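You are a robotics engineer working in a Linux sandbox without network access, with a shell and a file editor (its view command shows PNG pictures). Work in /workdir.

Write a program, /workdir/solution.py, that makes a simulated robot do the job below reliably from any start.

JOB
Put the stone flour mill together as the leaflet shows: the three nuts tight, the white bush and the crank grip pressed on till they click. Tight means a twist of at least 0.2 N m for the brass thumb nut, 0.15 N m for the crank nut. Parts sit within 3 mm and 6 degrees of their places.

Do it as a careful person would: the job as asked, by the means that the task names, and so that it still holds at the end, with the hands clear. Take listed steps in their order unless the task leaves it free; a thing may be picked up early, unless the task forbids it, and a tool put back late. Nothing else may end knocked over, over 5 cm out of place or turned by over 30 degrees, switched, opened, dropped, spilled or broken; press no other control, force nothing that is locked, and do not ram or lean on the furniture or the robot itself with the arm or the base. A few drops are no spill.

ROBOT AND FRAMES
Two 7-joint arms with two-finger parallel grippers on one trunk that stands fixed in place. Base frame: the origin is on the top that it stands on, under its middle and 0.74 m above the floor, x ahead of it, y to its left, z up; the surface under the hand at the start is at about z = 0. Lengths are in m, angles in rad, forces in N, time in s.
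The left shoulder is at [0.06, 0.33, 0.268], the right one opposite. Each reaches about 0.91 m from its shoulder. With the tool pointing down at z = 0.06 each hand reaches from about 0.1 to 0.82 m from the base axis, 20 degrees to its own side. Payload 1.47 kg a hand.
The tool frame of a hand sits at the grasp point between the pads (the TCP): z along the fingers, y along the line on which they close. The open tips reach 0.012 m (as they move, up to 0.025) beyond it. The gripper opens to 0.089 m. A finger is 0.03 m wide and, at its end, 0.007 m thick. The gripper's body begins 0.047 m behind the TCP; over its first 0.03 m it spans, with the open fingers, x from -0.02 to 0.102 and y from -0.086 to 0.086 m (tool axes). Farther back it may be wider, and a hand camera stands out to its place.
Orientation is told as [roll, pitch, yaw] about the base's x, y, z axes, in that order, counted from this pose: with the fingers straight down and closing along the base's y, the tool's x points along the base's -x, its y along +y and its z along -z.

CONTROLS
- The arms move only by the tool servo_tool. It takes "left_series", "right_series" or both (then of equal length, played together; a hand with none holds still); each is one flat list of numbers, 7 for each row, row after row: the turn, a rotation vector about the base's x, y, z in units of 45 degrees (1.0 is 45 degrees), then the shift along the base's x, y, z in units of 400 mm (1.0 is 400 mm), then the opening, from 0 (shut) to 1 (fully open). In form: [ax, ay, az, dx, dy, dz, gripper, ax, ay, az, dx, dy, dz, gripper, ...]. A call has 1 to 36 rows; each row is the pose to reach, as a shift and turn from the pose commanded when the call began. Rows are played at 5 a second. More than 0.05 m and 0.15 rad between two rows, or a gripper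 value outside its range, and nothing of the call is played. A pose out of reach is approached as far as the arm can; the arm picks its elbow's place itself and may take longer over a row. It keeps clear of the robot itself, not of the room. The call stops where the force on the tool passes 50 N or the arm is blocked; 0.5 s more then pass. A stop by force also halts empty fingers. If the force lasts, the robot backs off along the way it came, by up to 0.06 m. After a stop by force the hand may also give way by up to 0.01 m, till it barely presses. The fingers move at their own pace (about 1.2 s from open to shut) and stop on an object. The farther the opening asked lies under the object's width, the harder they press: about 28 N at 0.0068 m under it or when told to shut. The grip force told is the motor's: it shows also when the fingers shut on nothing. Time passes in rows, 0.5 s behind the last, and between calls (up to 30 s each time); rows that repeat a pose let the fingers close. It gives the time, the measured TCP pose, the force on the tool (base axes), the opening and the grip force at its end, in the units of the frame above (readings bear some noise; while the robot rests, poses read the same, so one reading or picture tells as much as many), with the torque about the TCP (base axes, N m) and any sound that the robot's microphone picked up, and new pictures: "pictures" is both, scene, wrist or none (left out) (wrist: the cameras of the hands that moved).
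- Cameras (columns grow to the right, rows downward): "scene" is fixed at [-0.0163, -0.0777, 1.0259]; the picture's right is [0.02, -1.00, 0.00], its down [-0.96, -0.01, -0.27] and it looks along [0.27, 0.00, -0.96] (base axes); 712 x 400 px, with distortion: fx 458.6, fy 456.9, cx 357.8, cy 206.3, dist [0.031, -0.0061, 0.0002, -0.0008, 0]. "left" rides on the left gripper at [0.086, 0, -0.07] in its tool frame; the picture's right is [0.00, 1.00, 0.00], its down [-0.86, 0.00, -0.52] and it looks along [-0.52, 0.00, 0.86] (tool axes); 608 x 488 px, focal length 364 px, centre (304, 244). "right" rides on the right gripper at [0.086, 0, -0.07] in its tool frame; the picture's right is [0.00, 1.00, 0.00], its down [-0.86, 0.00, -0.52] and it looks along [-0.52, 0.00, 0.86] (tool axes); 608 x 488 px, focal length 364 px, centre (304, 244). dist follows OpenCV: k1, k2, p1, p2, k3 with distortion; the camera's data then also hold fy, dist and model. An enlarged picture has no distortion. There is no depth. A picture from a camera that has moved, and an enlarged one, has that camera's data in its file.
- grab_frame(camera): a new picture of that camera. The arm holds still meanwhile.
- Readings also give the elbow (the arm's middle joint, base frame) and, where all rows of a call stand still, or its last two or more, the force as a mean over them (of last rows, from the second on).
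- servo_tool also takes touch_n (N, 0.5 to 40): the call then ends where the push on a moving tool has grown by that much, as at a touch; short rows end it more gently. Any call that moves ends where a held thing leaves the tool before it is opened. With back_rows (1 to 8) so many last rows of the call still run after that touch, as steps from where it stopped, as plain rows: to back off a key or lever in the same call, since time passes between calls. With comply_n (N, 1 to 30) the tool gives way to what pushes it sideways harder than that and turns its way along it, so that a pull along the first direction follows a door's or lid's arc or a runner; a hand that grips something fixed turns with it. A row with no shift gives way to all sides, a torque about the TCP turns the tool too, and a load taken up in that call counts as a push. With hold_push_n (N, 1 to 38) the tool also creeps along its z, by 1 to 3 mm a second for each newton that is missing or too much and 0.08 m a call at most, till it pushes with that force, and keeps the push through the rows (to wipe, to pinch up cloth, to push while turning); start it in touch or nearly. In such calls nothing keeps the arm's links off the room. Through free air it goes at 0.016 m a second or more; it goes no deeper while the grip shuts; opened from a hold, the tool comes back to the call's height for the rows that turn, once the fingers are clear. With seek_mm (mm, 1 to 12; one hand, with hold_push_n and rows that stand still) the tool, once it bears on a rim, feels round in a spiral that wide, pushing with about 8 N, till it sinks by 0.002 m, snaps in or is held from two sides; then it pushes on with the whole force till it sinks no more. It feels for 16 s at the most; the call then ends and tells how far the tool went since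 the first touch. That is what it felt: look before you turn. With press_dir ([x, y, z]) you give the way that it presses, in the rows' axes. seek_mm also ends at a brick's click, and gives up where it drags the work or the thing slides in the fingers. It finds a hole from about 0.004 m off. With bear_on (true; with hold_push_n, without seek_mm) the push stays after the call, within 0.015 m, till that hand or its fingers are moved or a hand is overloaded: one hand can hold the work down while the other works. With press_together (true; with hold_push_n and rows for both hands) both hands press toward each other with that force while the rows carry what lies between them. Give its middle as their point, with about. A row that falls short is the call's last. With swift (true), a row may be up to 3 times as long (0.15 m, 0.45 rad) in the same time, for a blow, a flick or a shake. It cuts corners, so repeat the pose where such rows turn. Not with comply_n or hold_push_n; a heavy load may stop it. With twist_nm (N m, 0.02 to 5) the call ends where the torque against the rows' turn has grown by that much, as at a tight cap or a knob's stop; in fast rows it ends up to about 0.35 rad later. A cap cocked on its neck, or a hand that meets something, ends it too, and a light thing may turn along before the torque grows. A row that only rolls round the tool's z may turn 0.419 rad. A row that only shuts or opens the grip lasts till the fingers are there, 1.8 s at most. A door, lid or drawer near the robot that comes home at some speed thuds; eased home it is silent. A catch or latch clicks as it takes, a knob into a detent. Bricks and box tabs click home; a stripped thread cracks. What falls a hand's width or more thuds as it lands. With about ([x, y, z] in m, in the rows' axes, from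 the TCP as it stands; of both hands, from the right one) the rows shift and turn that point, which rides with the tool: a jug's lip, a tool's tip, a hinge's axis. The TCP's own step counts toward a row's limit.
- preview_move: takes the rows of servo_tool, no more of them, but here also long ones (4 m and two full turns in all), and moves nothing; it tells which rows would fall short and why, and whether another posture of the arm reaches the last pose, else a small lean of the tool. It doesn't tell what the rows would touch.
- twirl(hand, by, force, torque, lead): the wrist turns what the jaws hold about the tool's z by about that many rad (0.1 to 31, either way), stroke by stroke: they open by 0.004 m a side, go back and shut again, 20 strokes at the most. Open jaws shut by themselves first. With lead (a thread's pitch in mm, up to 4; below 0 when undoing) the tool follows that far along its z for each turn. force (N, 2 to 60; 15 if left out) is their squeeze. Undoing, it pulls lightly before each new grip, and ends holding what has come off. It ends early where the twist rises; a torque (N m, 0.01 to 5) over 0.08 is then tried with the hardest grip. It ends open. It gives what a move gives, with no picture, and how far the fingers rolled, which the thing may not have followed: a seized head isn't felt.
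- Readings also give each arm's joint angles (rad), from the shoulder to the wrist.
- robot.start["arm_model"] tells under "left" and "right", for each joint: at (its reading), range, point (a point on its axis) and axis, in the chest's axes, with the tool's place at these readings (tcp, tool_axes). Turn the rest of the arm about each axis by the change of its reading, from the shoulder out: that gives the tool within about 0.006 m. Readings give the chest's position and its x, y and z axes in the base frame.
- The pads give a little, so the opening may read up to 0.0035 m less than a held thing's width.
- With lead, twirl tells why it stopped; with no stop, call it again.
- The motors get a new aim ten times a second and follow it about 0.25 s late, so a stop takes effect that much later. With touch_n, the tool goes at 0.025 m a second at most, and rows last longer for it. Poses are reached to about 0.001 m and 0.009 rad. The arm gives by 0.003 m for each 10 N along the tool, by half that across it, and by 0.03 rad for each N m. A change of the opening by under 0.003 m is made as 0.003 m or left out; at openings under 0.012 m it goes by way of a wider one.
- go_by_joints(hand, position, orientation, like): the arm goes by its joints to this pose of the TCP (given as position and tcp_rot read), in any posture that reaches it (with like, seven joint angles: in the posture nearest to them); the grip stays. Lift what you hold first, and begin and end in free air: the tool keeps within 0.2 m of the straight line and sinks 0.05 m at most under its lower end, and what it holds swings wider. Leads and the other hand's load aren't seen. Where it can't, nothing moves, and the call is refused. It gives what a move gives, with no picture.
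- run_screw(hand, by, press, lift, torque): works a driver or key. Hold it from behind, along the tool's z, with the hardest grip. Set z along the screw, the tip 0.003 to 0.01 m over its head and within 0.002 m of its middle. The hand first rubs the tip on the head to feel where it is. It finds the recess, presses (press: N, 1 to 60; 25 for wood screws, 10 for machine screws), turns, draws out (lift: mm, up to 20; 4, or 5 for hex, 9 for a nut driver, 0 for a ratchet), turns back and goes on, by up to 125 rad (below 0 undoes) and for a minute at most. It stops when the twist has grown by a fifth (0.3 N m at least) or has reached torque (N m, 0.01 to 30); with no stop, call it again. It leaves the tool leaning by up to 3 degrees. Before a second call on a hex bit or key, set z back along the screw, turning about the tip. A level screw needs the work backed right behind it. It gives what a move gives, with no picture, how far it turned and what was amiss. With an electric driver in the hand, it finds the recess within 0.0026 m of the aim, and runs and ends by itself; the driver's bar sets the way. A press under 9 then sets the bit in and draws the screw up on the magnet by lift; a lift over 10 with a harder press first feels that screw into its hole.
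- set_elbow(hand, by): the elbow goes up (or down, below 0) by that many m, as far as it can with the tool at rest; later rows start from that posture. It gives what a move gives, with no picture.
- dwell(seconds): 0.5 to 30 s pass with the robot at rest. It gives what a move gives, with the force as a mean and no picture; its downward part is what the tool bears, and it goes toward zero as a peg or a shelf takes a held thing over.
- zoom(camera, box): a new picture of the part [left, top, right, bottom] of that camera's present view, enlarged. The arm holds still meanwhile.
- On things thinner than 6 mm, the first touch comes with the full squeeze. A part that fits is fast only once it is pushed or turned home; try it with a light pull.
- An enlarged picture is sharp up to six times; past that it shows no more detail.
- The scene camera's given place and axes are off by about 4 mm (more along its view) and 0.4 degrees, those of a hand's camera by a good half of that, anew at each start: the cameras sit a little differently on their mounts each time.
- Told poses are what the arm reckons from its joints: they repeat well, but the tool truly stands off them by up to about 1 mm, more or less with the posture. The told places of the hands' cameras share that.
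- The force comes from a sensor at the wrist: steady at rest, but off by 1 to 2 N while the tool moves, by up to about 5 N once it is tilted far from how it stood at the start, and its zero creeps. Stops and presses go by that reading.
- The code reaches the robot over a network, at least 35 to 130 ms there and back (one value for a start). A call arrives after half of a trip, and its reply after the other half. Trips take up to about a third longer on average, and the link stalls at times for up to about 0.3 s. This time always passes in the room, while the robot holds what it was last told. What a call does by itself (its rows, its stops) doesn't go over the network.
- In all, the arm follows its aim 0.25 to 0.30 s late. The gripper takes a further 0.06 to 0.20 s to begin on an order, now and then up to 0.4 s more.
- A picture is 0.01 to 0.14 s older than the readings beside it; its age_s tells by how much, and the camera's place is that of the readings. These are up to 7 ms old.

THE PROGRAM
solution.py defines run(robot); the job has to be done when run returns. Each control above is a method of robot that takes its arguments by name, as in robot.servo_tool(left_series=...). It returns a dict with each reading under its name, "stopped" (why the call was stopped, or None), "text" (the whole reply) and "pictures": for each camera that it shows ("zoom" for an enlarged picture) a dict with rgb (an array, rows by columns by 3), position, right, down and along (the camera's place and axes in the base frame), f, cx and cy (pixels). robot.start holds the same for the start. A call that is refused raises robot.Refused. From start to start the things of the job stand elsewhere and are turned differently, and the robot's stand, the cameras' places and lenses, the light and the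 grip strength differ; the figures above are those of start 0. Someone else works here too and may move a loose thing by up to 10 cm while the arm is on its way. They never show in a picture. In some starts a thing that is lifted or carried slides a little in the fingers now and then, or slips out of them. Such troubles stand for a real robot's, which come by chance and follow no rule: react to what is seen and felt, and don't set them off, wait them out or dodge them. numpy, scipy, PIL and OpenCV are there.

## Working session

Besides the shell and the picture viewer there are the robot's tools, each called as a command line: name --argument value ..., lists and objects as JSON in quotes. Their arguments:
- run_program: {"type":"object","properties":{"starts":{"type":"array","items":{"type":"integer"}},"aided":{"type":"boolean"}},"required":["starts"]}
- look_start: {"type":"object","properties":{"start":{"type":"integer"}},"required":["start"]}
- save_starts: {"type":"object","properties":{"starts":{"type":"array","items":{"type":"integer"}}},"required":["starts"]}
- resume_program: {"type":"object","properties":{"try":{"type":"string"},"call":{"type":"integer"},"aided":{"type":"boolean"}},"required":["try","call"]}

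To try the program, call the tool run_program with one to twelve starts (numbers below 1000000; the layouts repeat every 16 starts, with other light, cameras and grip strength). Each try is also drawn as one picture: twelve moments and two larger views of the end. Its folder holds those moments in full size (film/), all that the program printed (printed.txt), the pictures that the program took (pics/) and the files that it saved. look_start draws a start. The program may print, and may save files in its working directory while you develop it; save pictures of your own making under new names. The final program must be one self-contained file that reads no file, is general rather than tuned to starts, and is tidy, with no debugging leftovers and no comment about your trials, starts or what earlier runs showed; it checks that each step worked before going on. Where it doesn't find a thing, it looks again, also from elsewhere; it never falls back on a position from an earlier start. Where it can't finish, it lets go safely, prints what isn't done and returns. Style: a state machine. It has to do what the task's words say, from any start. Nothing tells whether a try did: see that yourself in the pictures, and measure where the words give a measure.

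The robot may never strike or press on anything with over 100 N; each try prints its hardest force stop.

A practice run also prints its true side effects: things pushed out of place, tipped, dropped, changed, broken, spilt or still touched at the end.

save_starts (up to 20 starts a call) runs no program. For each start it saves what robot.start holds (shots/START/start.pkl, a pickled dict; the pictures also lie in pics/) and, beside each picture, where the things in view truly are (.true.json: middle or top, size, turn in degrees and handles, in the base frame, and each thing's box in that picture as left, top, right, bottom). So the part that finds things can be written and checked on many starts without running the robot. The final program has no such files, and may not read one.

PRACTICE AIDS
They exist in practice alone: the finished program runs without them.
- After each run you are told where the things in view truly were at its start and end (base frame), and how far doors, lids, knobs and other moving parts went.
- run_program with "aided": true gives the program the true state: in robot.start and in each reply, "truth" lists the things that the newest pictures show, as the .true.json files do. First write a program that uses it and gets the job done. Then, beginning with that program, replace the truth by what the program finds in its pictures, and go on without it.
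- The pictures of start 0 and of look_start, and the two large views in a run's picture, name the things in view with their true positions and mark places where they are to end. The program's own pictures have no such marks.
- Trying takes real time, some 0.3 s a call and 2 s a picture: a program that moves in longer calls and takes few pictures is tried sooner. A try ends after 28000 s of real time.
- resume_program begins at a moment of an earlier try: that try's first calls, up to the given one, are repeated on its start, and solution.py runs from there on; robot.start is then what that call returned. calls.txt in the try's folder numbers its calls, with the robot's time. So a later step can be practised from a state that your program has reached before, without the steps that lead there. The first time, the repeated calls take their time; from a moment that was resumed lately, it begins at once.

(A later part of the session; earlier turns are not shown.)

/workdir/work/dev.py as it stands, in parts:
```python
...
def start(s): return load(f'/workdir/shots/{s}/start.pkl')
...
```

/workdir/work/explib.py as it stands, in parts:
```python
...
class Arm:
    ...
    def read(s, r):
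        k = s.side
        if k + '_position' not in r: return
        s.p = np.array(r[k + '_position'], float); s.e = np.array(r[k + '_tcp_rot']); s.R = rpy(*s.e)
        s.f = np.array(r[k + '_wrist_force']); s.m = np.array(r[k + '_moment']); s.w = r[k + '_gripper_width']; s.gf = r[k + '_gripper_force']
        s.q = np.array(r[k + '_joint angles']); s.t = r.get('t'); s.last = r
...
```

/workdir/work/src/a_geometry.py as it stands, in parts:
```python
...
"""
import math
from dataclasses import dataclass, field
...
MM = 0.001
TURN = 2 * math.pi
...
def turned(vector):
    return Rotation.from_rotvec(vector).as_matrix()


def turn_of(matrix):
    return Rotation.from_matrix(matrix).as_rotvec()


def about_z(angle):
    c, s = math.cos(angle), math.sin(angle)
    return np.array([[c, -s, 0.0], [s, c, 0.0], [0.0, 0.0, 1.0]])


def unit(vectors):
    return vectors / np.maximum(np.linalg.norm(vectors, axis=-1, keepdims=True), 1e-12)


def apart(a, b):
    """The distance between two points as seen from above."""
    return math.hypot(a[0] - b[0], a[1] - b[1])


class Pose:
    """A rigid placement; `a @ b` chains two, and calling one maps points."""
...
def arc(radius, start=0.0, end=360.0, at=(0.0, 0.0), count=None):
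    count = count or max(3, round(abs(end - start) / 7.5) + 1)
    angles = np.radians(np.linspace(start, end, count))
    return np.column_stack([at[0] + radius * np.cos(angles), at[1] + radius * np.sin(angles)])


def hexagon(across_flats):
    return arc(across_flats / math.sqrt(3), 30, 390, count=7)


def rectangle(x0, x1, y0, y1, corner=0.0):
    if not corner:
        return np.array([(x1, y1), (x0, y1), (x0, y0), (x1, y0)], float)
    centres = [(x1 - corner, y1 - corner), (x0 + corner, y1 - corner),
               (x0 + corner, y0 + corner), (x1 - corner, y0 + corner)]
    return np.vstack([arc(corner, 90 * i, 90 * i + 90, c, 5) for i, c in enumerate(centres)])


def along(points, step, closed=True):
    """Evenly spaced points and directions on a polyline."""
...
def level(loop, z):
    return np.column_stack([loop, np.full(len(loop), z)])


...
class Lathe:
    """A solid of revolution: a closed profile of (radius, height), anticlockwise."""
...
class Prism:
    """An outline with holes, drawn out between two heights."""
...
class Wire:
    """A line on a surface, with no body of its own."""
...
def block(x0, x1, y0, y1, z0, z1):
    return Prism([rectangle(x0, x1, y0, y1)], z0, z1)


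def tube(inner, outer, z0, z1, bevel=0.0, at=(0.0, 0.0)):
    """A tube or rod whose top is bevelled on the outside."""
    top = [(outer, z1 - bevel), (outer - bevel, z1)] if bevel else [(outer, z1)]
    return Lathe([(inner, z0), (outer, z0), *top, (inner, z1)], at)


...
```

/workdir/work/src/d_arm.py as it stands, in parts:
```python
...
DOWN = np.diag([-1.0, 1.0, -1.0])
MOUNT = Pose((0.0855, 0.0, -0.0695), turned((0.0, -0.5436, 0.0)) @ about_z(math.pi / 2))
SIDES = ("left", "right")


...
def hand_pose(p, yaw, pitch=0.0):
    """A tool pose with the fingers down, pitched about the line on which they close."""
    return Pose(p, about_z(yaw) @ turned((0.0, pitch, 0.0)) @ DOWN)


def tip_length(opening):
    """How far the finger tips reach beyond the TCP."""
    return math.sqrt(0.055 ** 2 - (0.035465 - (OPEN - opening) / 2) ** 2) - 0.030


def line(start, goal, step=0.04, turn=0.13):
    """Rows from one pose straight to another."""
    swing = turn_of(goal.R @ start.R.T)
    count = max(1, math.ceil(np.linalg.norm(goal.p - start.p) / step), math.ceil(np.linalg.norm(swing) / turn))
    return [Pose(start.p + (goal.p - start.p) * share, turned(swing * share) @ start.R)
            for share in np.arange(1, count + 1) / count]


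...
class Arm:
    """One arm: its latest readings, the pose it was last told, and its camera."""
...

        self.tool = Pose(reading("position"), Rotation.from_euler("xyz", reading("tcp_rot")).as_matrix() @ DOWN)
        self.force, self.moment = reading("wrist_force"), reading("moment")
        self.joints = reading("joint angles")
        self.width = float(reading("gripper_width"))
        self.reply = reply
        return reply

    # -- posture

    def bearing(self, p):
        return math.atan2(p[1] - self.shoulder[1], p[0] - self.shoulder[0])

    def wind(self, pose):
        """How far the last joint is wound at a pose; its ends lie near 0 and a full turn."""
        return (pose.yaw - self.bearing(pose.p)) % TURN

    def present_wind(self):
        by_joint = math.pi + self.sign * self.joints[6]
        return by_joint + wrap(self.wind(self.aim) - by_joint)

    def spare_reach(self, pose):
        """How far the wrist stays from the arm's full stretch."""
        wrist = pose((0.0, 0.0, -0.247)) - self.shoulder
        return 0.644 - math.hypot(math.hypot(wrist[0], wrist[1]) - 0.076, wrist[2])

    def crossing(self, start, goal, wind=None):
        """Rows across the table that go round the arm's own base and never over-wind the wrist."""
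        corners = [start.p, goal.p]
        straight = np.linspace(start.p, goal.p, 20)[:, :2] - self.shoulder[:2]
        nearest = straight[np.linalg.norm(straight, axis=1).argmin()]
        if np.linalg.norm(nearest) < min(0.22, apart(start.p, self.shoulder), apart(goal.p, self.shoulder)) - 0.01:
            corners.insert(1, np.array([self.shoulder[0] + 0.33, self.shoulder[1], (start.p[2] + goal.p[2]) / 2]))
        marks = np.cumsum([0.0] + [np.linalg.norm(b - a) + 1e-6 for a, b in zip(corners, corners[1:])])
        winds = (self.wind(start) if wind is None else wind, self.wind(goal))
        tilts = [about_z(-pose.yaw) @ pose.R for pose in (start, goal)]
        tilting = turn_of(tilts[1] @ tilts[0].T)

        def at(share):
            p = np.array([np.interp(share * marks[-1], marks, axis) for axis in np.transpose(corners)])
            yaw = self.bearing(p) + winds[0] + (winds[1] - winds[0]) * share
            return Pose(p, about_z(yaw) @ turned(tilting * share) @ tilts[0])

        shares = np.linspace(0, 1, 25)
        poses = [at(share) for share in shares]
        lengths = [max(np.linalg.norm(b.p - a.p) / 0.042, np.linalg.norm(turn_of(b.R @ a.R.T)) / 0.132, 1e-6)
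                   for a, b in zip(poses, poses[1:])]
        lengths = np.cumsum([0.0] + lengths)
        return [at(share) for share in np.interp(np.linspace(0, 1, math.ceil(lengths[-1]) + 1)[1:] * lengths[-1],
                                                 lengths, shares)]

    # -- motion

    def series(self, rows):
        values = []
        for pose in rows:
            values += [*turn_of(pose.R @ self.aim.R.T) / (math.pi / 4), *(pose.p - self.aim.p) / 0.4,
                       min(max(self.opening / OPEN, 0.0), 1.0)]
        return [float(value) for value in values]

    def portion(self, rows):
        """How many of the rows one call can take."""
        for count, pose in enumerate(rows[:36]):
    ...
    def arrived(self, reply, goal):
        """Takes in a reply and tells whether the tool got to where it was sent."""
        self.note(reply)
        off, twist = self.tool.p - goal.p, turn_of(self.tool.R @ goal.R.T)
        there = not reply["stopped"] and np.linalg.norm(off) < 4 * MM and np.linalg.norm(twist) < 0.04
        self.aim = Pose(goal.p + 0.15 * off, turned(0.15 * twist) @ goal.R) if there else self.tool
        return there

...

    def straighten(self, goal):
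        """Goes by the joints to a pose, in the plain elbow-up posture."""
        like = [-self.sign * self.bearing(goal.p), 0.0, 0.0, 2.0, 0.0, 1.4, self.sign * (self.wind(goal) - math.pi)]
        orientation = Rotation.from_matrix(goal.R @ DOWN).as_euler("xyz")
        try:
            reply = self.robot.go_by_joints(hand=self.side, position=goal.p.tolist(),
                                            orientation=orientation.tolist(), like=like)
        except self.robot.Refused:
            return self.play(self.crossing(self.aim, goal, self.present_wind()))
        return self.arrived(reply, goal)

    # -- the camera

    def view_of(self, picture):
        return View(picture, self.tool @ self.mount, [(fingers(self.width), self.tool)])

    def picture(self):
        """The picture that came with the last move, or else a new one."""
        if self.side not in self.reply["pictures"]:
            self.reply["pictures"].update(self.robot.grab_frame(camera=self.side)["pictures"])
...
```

View /workdir/work/m.png

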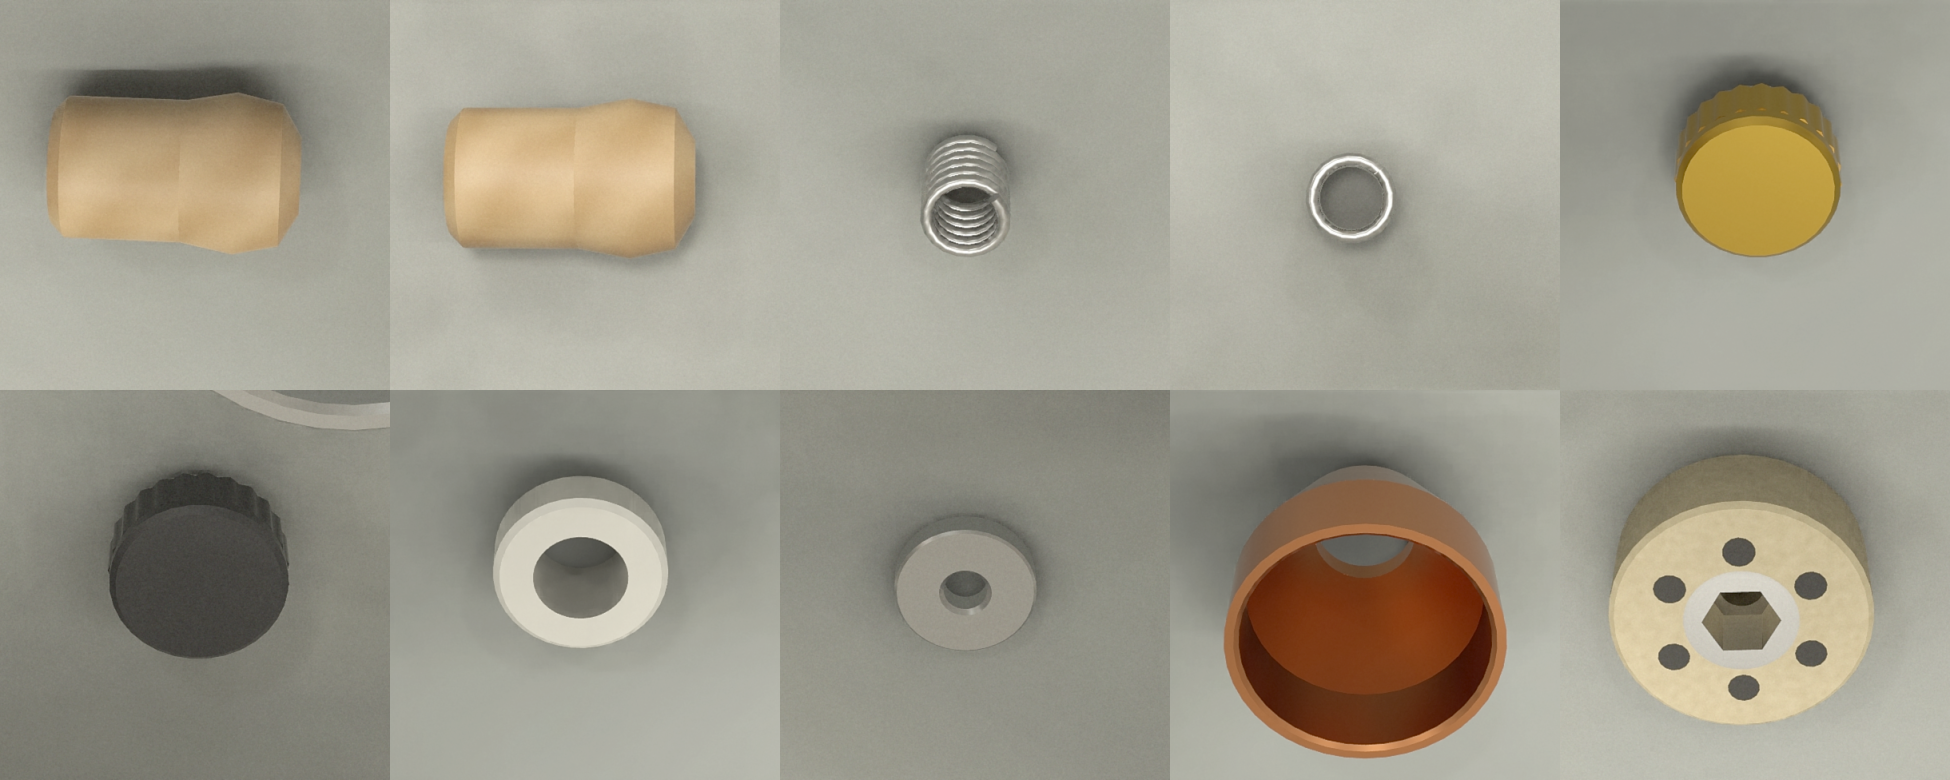

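```bash
cd /workdir/work; git init -q . 2>/dev/null; mv src/c_vision.py src/b_vision.py; cat > src/c_parts.py <<'E'


# ---------------------------------------------------------------- the kit (sizes in mm)

@dataclass(eq=False)
class Kind:
    """A sort of part: its shape upright on its foot, and how it is held."""
    name: str
    solids: list
    width: float
    tips: float
    period: float = 0.0
    hold: tuple = (0.0, 0.0)
    sides: tuple = ()

    def __post_init__(self):
        self.low = np.min([solid.low for solid in self.solids], axis=0)
        self.high = np.max([solid.high for solid in self.solids], axis=0)
        self.height = self.high[2]
        self.corners = np.array(np.meshgrid(*zip(self.low, self.high))).reshape(3, -1).T


def ring(outer, height, bevel, inner, lead_in):
    return Lathe([(inner, 0), (outer, 0), (outer, height - bevel), (outer - bevel, height),
                  (inner + lead_in, height), (inner, height - lead_in)])


def knob(radius, height):
    return Lathe([(0, 0), (7, 0), (7, 5), (radius, 5), (radius, height - 0.9), (radius - 0.9, height), (0, height)])


def base_solids():
    return [Prism([rectangle(-72, 72, -45, 45, 8)], 0, 45), Prism([rectangle(-71, 71, -44, 44, 7)], 45, 46),
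            tube(0, 26, 46, 48.8, 0.5), tube(0, 3.75, 48.8, 80, 0.8),
            *(tube(0, 2.95, 46, 118.7, 1.0, (x, 0)) for x in (-54, 54)),
            Wire([(-29.8, -45.02, 3), (29.8, -45.02, 3), (29.8, -45.02, 39), (-29.8, -45.02, 39)])]


def drawer_solids():
    """The origin lies where the front plate meets the box."""
    return [Prism([rectangle(-27.3, 27.3, 0, 77.2), rectangle(-24.2, 24.2, 0.01, 74.1)], 0, 27.3),
            block(-24.2, 24.2, 0, 74.1, 0, 3.2), block(-33.6, 33.6, -5.8, 0, 0, 32.6),
            Prism([rectangle(-5.8, 5.8, -27.7, -5.8, 2)], 6, 25.3)]


def runner_solids():
    return [Lathe([(10.5, 0), (23.7, 0), (23.7, 19), (22.7, 20), (10.5, 20)]),
            Prism([arc(10.45), hexagon(12.3)], 10, 20), tube(4.2, 10.45, 0, 10),
            *(Wire(level(arc(2.9, at=at), 20)) for at in arc(14.4, 0, 300, count=6))]


def bridge_solids():
    half = np.vstack([[(38, -10.9), (65.2, -12.5), (65.2, 12.5), (38, 10.9)], arc(29.8, 21.5, 158.5, count=24)])
    return [Prism([np.vstack([half, -half]), arc(16.5), arc(3.8, at=(54, 0)), arc(3.8, at=(-54, 0))], 0, 7.5)]


def crank_solids():
    outline = np.vstack([arc(11.9, 34.3, 325.7, count=40), arc(9, -132, 132, (72, 0), 34)])
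    return [Prism([outline, hexagon(10.5)], 0, 7.7), tube(0, 3, 7.7, 25.3, 0.9, (72, 0))]


def shaft_solids():
    return [Prism([hexagon(11.5)], 1, 10), tube(0, 7, 10, 93.1), Prism([hexagon(10)], 93.1, 99.2),
            Prism([hexagon(8.4)], 100.5, 100.7), tube(0, 3, 100.7, 114.7, 1.0)]


SIXTH = TURN / 6
BASE = Kind("base", base_solids(), 7.5, 55, TURN)
CORK = Kind("cork pad", [ring(23.7, 8, 0.5, 4.25, 1)], 47.4, 1.5)
DRAWER = Kind("drawer", drawer_solids(), 11.6, 7, TURN, (0, -23), (TURN / 4,))
SPRING = Kind("spring", [tube(4.9, 6.5, 1, 15.7)], 13, 3)
BED = Kind("bed stone", [ring(23.7, 16, 0.9, 7.9, 1)], 47.4, 3)
RUNNER = Kind("runner stone", runner_solids(), 47.4, 4, SIXTH)
PILLAR = Kind("pillar", [ring(8.75, 53, 0.5, 3.5, 0.7)], 17.5, 30)
CASING = Kind("casing", [ring(29.7, 53, 0.7, 26.7, 0.7)], 59.4, 30)
BRIDGE = Kind("bridge", bridge_solids(), 59.5, 1.3, TURN / 2, sides=(0.0, TURN / 2))
NUT = Kind("brass nut", [knob(12.35, 17)], 24.7, 6)
HOPPER = Kind("hopper", [Lathe([(12.5, 0), (15.5, 0), (15.5, 5), (18, 5), (29.6, 36), (29.6, 56), (27.6, 56),
                                (26.6, 55), (26.6, 36), (12.5, 5)])], 59.2, 37)
SHAFT = Kind("shaft", shaft_solids(), 14, 77, SIXTH)
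LID = Kind("lid", [Lathe([(9.4, 0), (26, 0), (26, 6), (29.7, 6), (29.7, 13.1), (28.9, 13.9), (10.3, 13.9),
                          (9.4, 13)])], 59.4, 7)
BUSH = Kind("bush", [Lathe([(7.3, 0), (9, 0), (9, 7.5), (13.25, 7.5), (13.25, 15), (12.3, 15.9), (7.3, 15.9)])],
            26.5, 9)
CRANK = Kind("crank", crank_solids(), 13.4, 1.3, TURN, (29, 0), (0.0, TURN / 2))
WASHER = Kind("washer", [ring(10.55, 4.8, 0.4, 3.45, 0.6)], 21.1, 0.9)
CRANK_NUT = Kind("crank nut", [knob(13.3, 17.2)], 26.6, 6)
GRIP = Kind("crank grip", [Lathe([(3.2, 0), (8.6, 0), (11, 2.5), (11, 20.8), (12.4, 30), (11.2, 36.3), (7.3, 39.5),
                                  (0, 39.5), (0, 20), (3.2, 20)])], 24.6, 20)


@dataclass(eq=False)
class Step:
    """One part's fitting: its seat in the base's frame, the height at which it begins to engage,
    the part it first slips over, the part it ends on, and the way it is made fast."""
    kind: Kind
    at: tuple
    entry: float
    over: Kind = BASE
    onto: Kind = BASE
    way: str = "set"
    twist: float = 0.0

    @property
    def seat(self):
        return Pose(np.array(self.at) * MM)


LEAFLET = [
    Step(CORK, (0, 0, 48.8), 80),
    Step(DRAWER, (0, -45, 5), 5, way="slide"),
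    Step(SPRING, (0, 0, 56.8), 80),
    Step(BED, (0, 0, 56.8), 80),
    Step(RUNNER, (0, 0, 73.3), 80),
    Step(PILLAR, (54, 0, 46), 119),
    Step(PILLAR, (-54, 0, 46), 119),
    Step(CASING, (0, 0, 46), 93.5),
    Step(BRIDGE, (0, 0, 99), 119),
    Step(NUT, (54, 0, 106.5), 119, way="screw", twist=0.2),
    Step(NUT, (-54, 0, 106.5), 119, way="screw", twist=0.2),
    Step(HOPPER, (0, 0, 101.5), 106.5, BRIDGE, BRIDGE),
    Step(SHAFT, (0, 0, 83.3), 93.3, RUNNER, RUNNER),
    Step(LID, (0, 0, 151.5), 198, SHAFT, HOPPER),
    Step(BUSH, (0, 0, 158), 198, SHAFT, LID, "press"),
    Step(CRANK, (0, 0, 176.4), 198, SHAFT, SHAFT),
    Step(WASHER, (0, 0, 184.1), 198, SHAFT, SHAFT),
    Step(CRANK_NUT, (0, 0, 188.9), 198, SHAFT, SHAFT, "screw", 0.15),
    Step(GRIP, (72, 0, 184.1), 202, CRANK, CRANK, "press"),
]
E
cat > src/e_room.py <<'E'


# ---------------------------------------------------------------- room to move

def surface(x0, x1, y0, y1, z0, z1, gap):
    """Points on the faces of a box that is given in mm."""
    axes = [np.linspace(a, b, max(2, math.ceil((b - a) / gap) + 1)) for a, b in ((x0, x1), (y0, y1), (z0, z1))]
    points = np.array(np.meshgrid(*axes)).reshape(3, -1).T
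    return points[((points == (x0, y0, z0)) | (points == (x1, y1, z1))).any(axis=1)] * MM


@functools.lru_cache(maxsize=None)
def hand_points(opening):
    """Points all over the gripper, its camera and the wrist, for an opening in whole mm."""
    half, tip = opening / 2, tip_length(opening * MM) / MM
    knuckle = min(86, half + 50)
    boxes = [(-19, 19, -half - 25, half + 25, -70, tip - 58, 12), (-27, 27, -50, 50, -100, -47, 12),
             (-19, 19, -knuckle, knuckle, -100, -min(35 + 0.3 * opening, 58), 12),
             (-38, 38, -50, 50, -160, -100, 22), (27, 103, -17, 17, -100, -62, 12),
             (-56, -35, -25, 25, -118, -78, 14), (-46, 46, -46, 46, -300, -160, 36)]
    for side in (-1, 1):
        boxes += [(-15, 15, *sorted((side * half, side * (half + 7.5))), tip - 11, tip, 8),
                  (-15, 15, *sorted((side * half, side * (half + 14))), tip - 58, tip - 11, 10)]
    return np.vstack([surface(*box) for box in boxes])


@functools.lru_cache(maxsize=None)
def part_points(kind):
    points = []
    for solid in kind.solids:
        if isinstance(solid, Lathe):
            points += [solid.at + level(arc(r, count=17), z) for r, z in solid.profile]
        elif isinstance(solid, Prism):
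            points += [along(level(solid.loops[0], z), 6 * MM)[0] for z in (solid.low[2], solid.high[2])]
    return np.vstack(points)


def column(x, y, top, radius=0.0, half=None, yaw=0.0):
    """An upright obstacle: a round one, or an oblong one of these half sizes."""
    return (x, y, math.cos(yaw), math.sin(yaw), *(half or (0.0, 0.0)), radius, top)


def columns_of(solids, pose):
    for solid in solids:
        middle, half = pose((solid.low + solid.high) / 2), (solid.high - solid.low) / 2
        top = middle[2] + np.abs(pose.R[2]) @ half
        if isinstance(solid, Lathe) and abs(pose.R[2, 2]) > 0.95:
            yield column(*middle[:2], top, half[0])
        elif not isinstance(solid, Wire):
            level_axis = np.abs(pose.R[2]).argmin()
            yaw = math.atan2(pose.R[1, level_axis], pose.R[0, level_axis])
            yield column(*middle[:2], top, half=tuple((np.abs(about_z(-yaw) @ pose.R) @ half)[:2]), yaw=yaw)


def gaps(points, columns):
    """For each point and column, how far the point is beside it and how far above it."""
    x, y, c, s, a, b, radius, top = np.asarray(columns, np.float32).T
    points = np.asarray(points, np.float32)
    dx, dy = points[:, :1] - x, points[:, 1:2] - y
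    u, v = np.abs(c * dx + s * dy) - a, np.abs(c * dy - s * dx) - b
    beside = np.hypot(np.maximum(u, 0), np.maximum(v, 0)) + np.minimum(np.maximum(u, v), 0) - radius
    return beside, points[:, 2:] - top


def clearance(points, columns, enough=0.05):
    """How near the points come to any column; below zero they are within one."""
    low, high = points.min(axis=0), points.max(axis=0)
    beside, above = gaps([(*(low + high)[:2] / 2, low[2])], columns)
    near = (beside[0] < apart(low, high) / 2 + enough) & (above[0] < enough)
    if not near.any():
        return enough
    columns = np.asarray(columns)[near]
    beside, above = gaps(points[points[:, 2] < columns[:, 7].max() + enough], columns)
    gap = np.hypot(np.maximum(beside, 0), np.maximum(above, 0)) + np.minimum(np.maximum(beside, above), 0)
    return min(float(gap.min()), enough)


def robot_columns(arms):
    trunk = [column(0, 0, 0.05, 0.058), column(-0.022, 0, 0.118, half=(0.1, 0.03)), column(-0.03, 0, 1.0, 0.045)]
    return trunk + [column(*arm.shoulder[:2], 0.34, 0.066) for arm in arms]
E
sed -i 's/^import math$/import functools\nimport math/' src/a_geometry.py
python3 - <<'E'
p='src/d_arm.py'
s=open(p).read()
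i=s.index("    # -- posture"); j=s.index("    # -- motion")
s=s[:i]+'''    # -- posture

    def posture(self, pose):
        """The plain elbow-up posture at a pose: bearing, slopes of upper arm and forearm, wind of the wrist."""
        wrist = pose((0.0, 0.0, -WRIST)) - self.shoulder
        bearing = math.atan2(wrist[1], wrist[0])
        out, up = math.hypot(wrist[0], wrist[1]) - WRIST_OFFSET, wrist[2]
        span = math.hypot(out, up)
        bend = np.clip((UPPER_ARM ** 2 + span ** 2 - FOREARM ** 2) / (2 * UPPER_ARM * span), -1, 1)
        upper = math.atan2(up, out) + math.acos(bend)
        fore = math.atan2(up - UPPER_ARM * math.sin(upper), out - UPPER_ARM * math.cos(upper))
        return np.array([bearing, upper, fore, (pose.yaw - bearing) % TURN])

    def spare_wind(self, pose):
        """How far the last joint stays from its ends."""
        return math.pi - abs(self.posture(pose)[3] - math.pi) - 0.09

    def spare_reach(self, pose):
        """How far the wrist stays from the arm's full stretch."""
        wrist = pose((0.0, 0.0, -WRIST)) - self.shoulder
        return 0.644 - math.hypot(math.hypot(wrist[0], wrist[1]) - WRIST_OFFSET, wrist[2])

    def swing(self, start, goal):
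        """The poses that the tool passes when the joints turn evenly from one pose to another."""
        first, last = self.posture(start), self.posture(goal)
        tilts = [about_z(-pose.yaw) @ pose.R for pose in (start, goal)]
        count = 3 + int(np.linalg.norm(goal.p - start.p) / 0.03 + abs(last[3] - first[3]) / 0.3)
        poses = []
        for share in np.linspace(0, 1, count):
            bearing, upper, fore, wind = first + (last - first) * share
            R = about_z(bearing + wind) @ turned(turn_of(tilts[1] @ tilts[0].T) * share) @ tilts[0]
            out = UPPER_ARM * math.cos(upper) + FOREARM * math.cos(fore) + WRIST_OFFSET
            up = UPPER_ARM * math.sin(upper) + FOREARM * math.sin(fore)
            poses.append(Pose(self.shoulder + about_z(bearing) @ (out, 0.0, up) + WRIST * R[:, 2], R))
        return poses

    def legs(self, start, goal):
        """The goals of the swings that lead to a pose without bulging far from the straight line."""
        poses = self.swing(start, goal)
        middle, straight = poses[len(poses) // 2], (start.p + goal.p) / 2
        if apart(middle.p, straight) < 0.05:
            return [goal]
        out = unit((middle.p - self.shoulder)[:2])
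        radius = max(float((straight - self.shoulder)[:2] @ out), 0.27)
        return [Pose((*(self.shoulder[:2] + radius * out), max(start.p[2], goal.p[2])), middle.R), goal]

'''+s[j:]
i=s.index("    def straighten"); j=s.index("    # -- the camera")
s=s[:i]+'''    def swing_to(self, goal):
        """Goes by the joints to a pose, in the plain elbow-up posture."""
        bearing, upper, fore, wind = self.posture(goal)
        like = [-self.sign * bearing, 1.39 - upper, 0.0, 1.17 + upper - fore - 1.39 + 0.22, 0.0, 1.4,
                self.sign * (wind - math.pi)]
        orientation = Rotation.from_matrix(goal.R @ DOWN).as_euler("xyz")
        try:
            reply = self.robot.go_by_joints(hand=self.side, position=goal.p.tolist(),
                                            orientation=orientation.tolist(), like=like)
        except self.robot.Refused:
            return False
        return self.arrived(reply, goal)

'''+s[j:]
s=s.replace('SIDES = ("left", "right")','SIDES = ("left", "right")\nUPPER_ARM, FOREARM, WRIST, WRIST_OFFSET = 0.2977, 0.3512, 0.247, 0.076')
open(p,'w').write(s)
E
cat > t10.py <<'E'
from dev import *
class Rb: pass
r=Rb(); r.start=start(0); a=Arm(r,'right')
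for p,w,q in (((0.2,-0.58,0.3),3,(-0.67,2.42,1.4)),((0.35,0.1,0.25),1,(0.15,1.8,1.2)),((0.12,-0.1,0.2),5.3,(-0.85,2.8,1.19)),((0.6,-0.1,0.3),3,(0.39,1.32,1.43))):
    b,u,f,wd=a.posture(hand_pose(p,0)); print(u+q[0], q[1]-(u-f), q[2]-f)
print(len(hand_points(40)))
E
python3 t10.py
```

```text
1.391116139152627 0.4055247123486163 1.3533591484987566
1.3939568094325079 0.40472526996298397 1.351317920604508
1.3925323917808208 0.40303207990504575 1.344435528314133
1.389009387381412 0.4026689532421813 1.3483216593764067
1158
```

```bash
cd /workdir; ls; ls work work/src runs; wc -l work/src/*
```

```text
pics
runs
shots
solution.py
start0
work
runs:
002_start15
003_start15
004_start15
005_start0
006_start12
006_start14
007_start11
008_start11
009_start0
009_start11
009_start3
009_start6
010_start0
010_start1
010_start2
010_start3
010_start4
010_start5
010_start6
010_start7
011_start10
011_start11
011_start12
011_start13
011_start14
011_start15
011_start8
011_start9
012_start14

work:
build.py
bundle.py
c1.png
c2.png
c3.png
c4.png
c5.png
c6.png
dev.py
dims.py
dims1.py
exp1.py
exp2.py
exp3.py
exp4.py
exp5.py
exp6.py
exp7.py
exp8.py
explib.py
fing.py
leaf_a.png
leaf_b.png
leaf_c.png
m.png
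ortho.py
s1.png
scenes0.png
scenes1.png
scenes2.png
scenes3.png
src
t1.py
t10.py
t2.py
t3.py
t4.py
t5.py
t6.py
t7.py
t8.py
t9.py

work/src:
a_geometry.py
b_vision.py
c_parts.py
d_arm.py
e_room.py
  243 work/src/a_geometry.py
  189 work/src/b_vision.py
  129 work/src/c_parts.py
  209 work/src/d_arm.py
   80 work/src/e_room.py
  850 total
```

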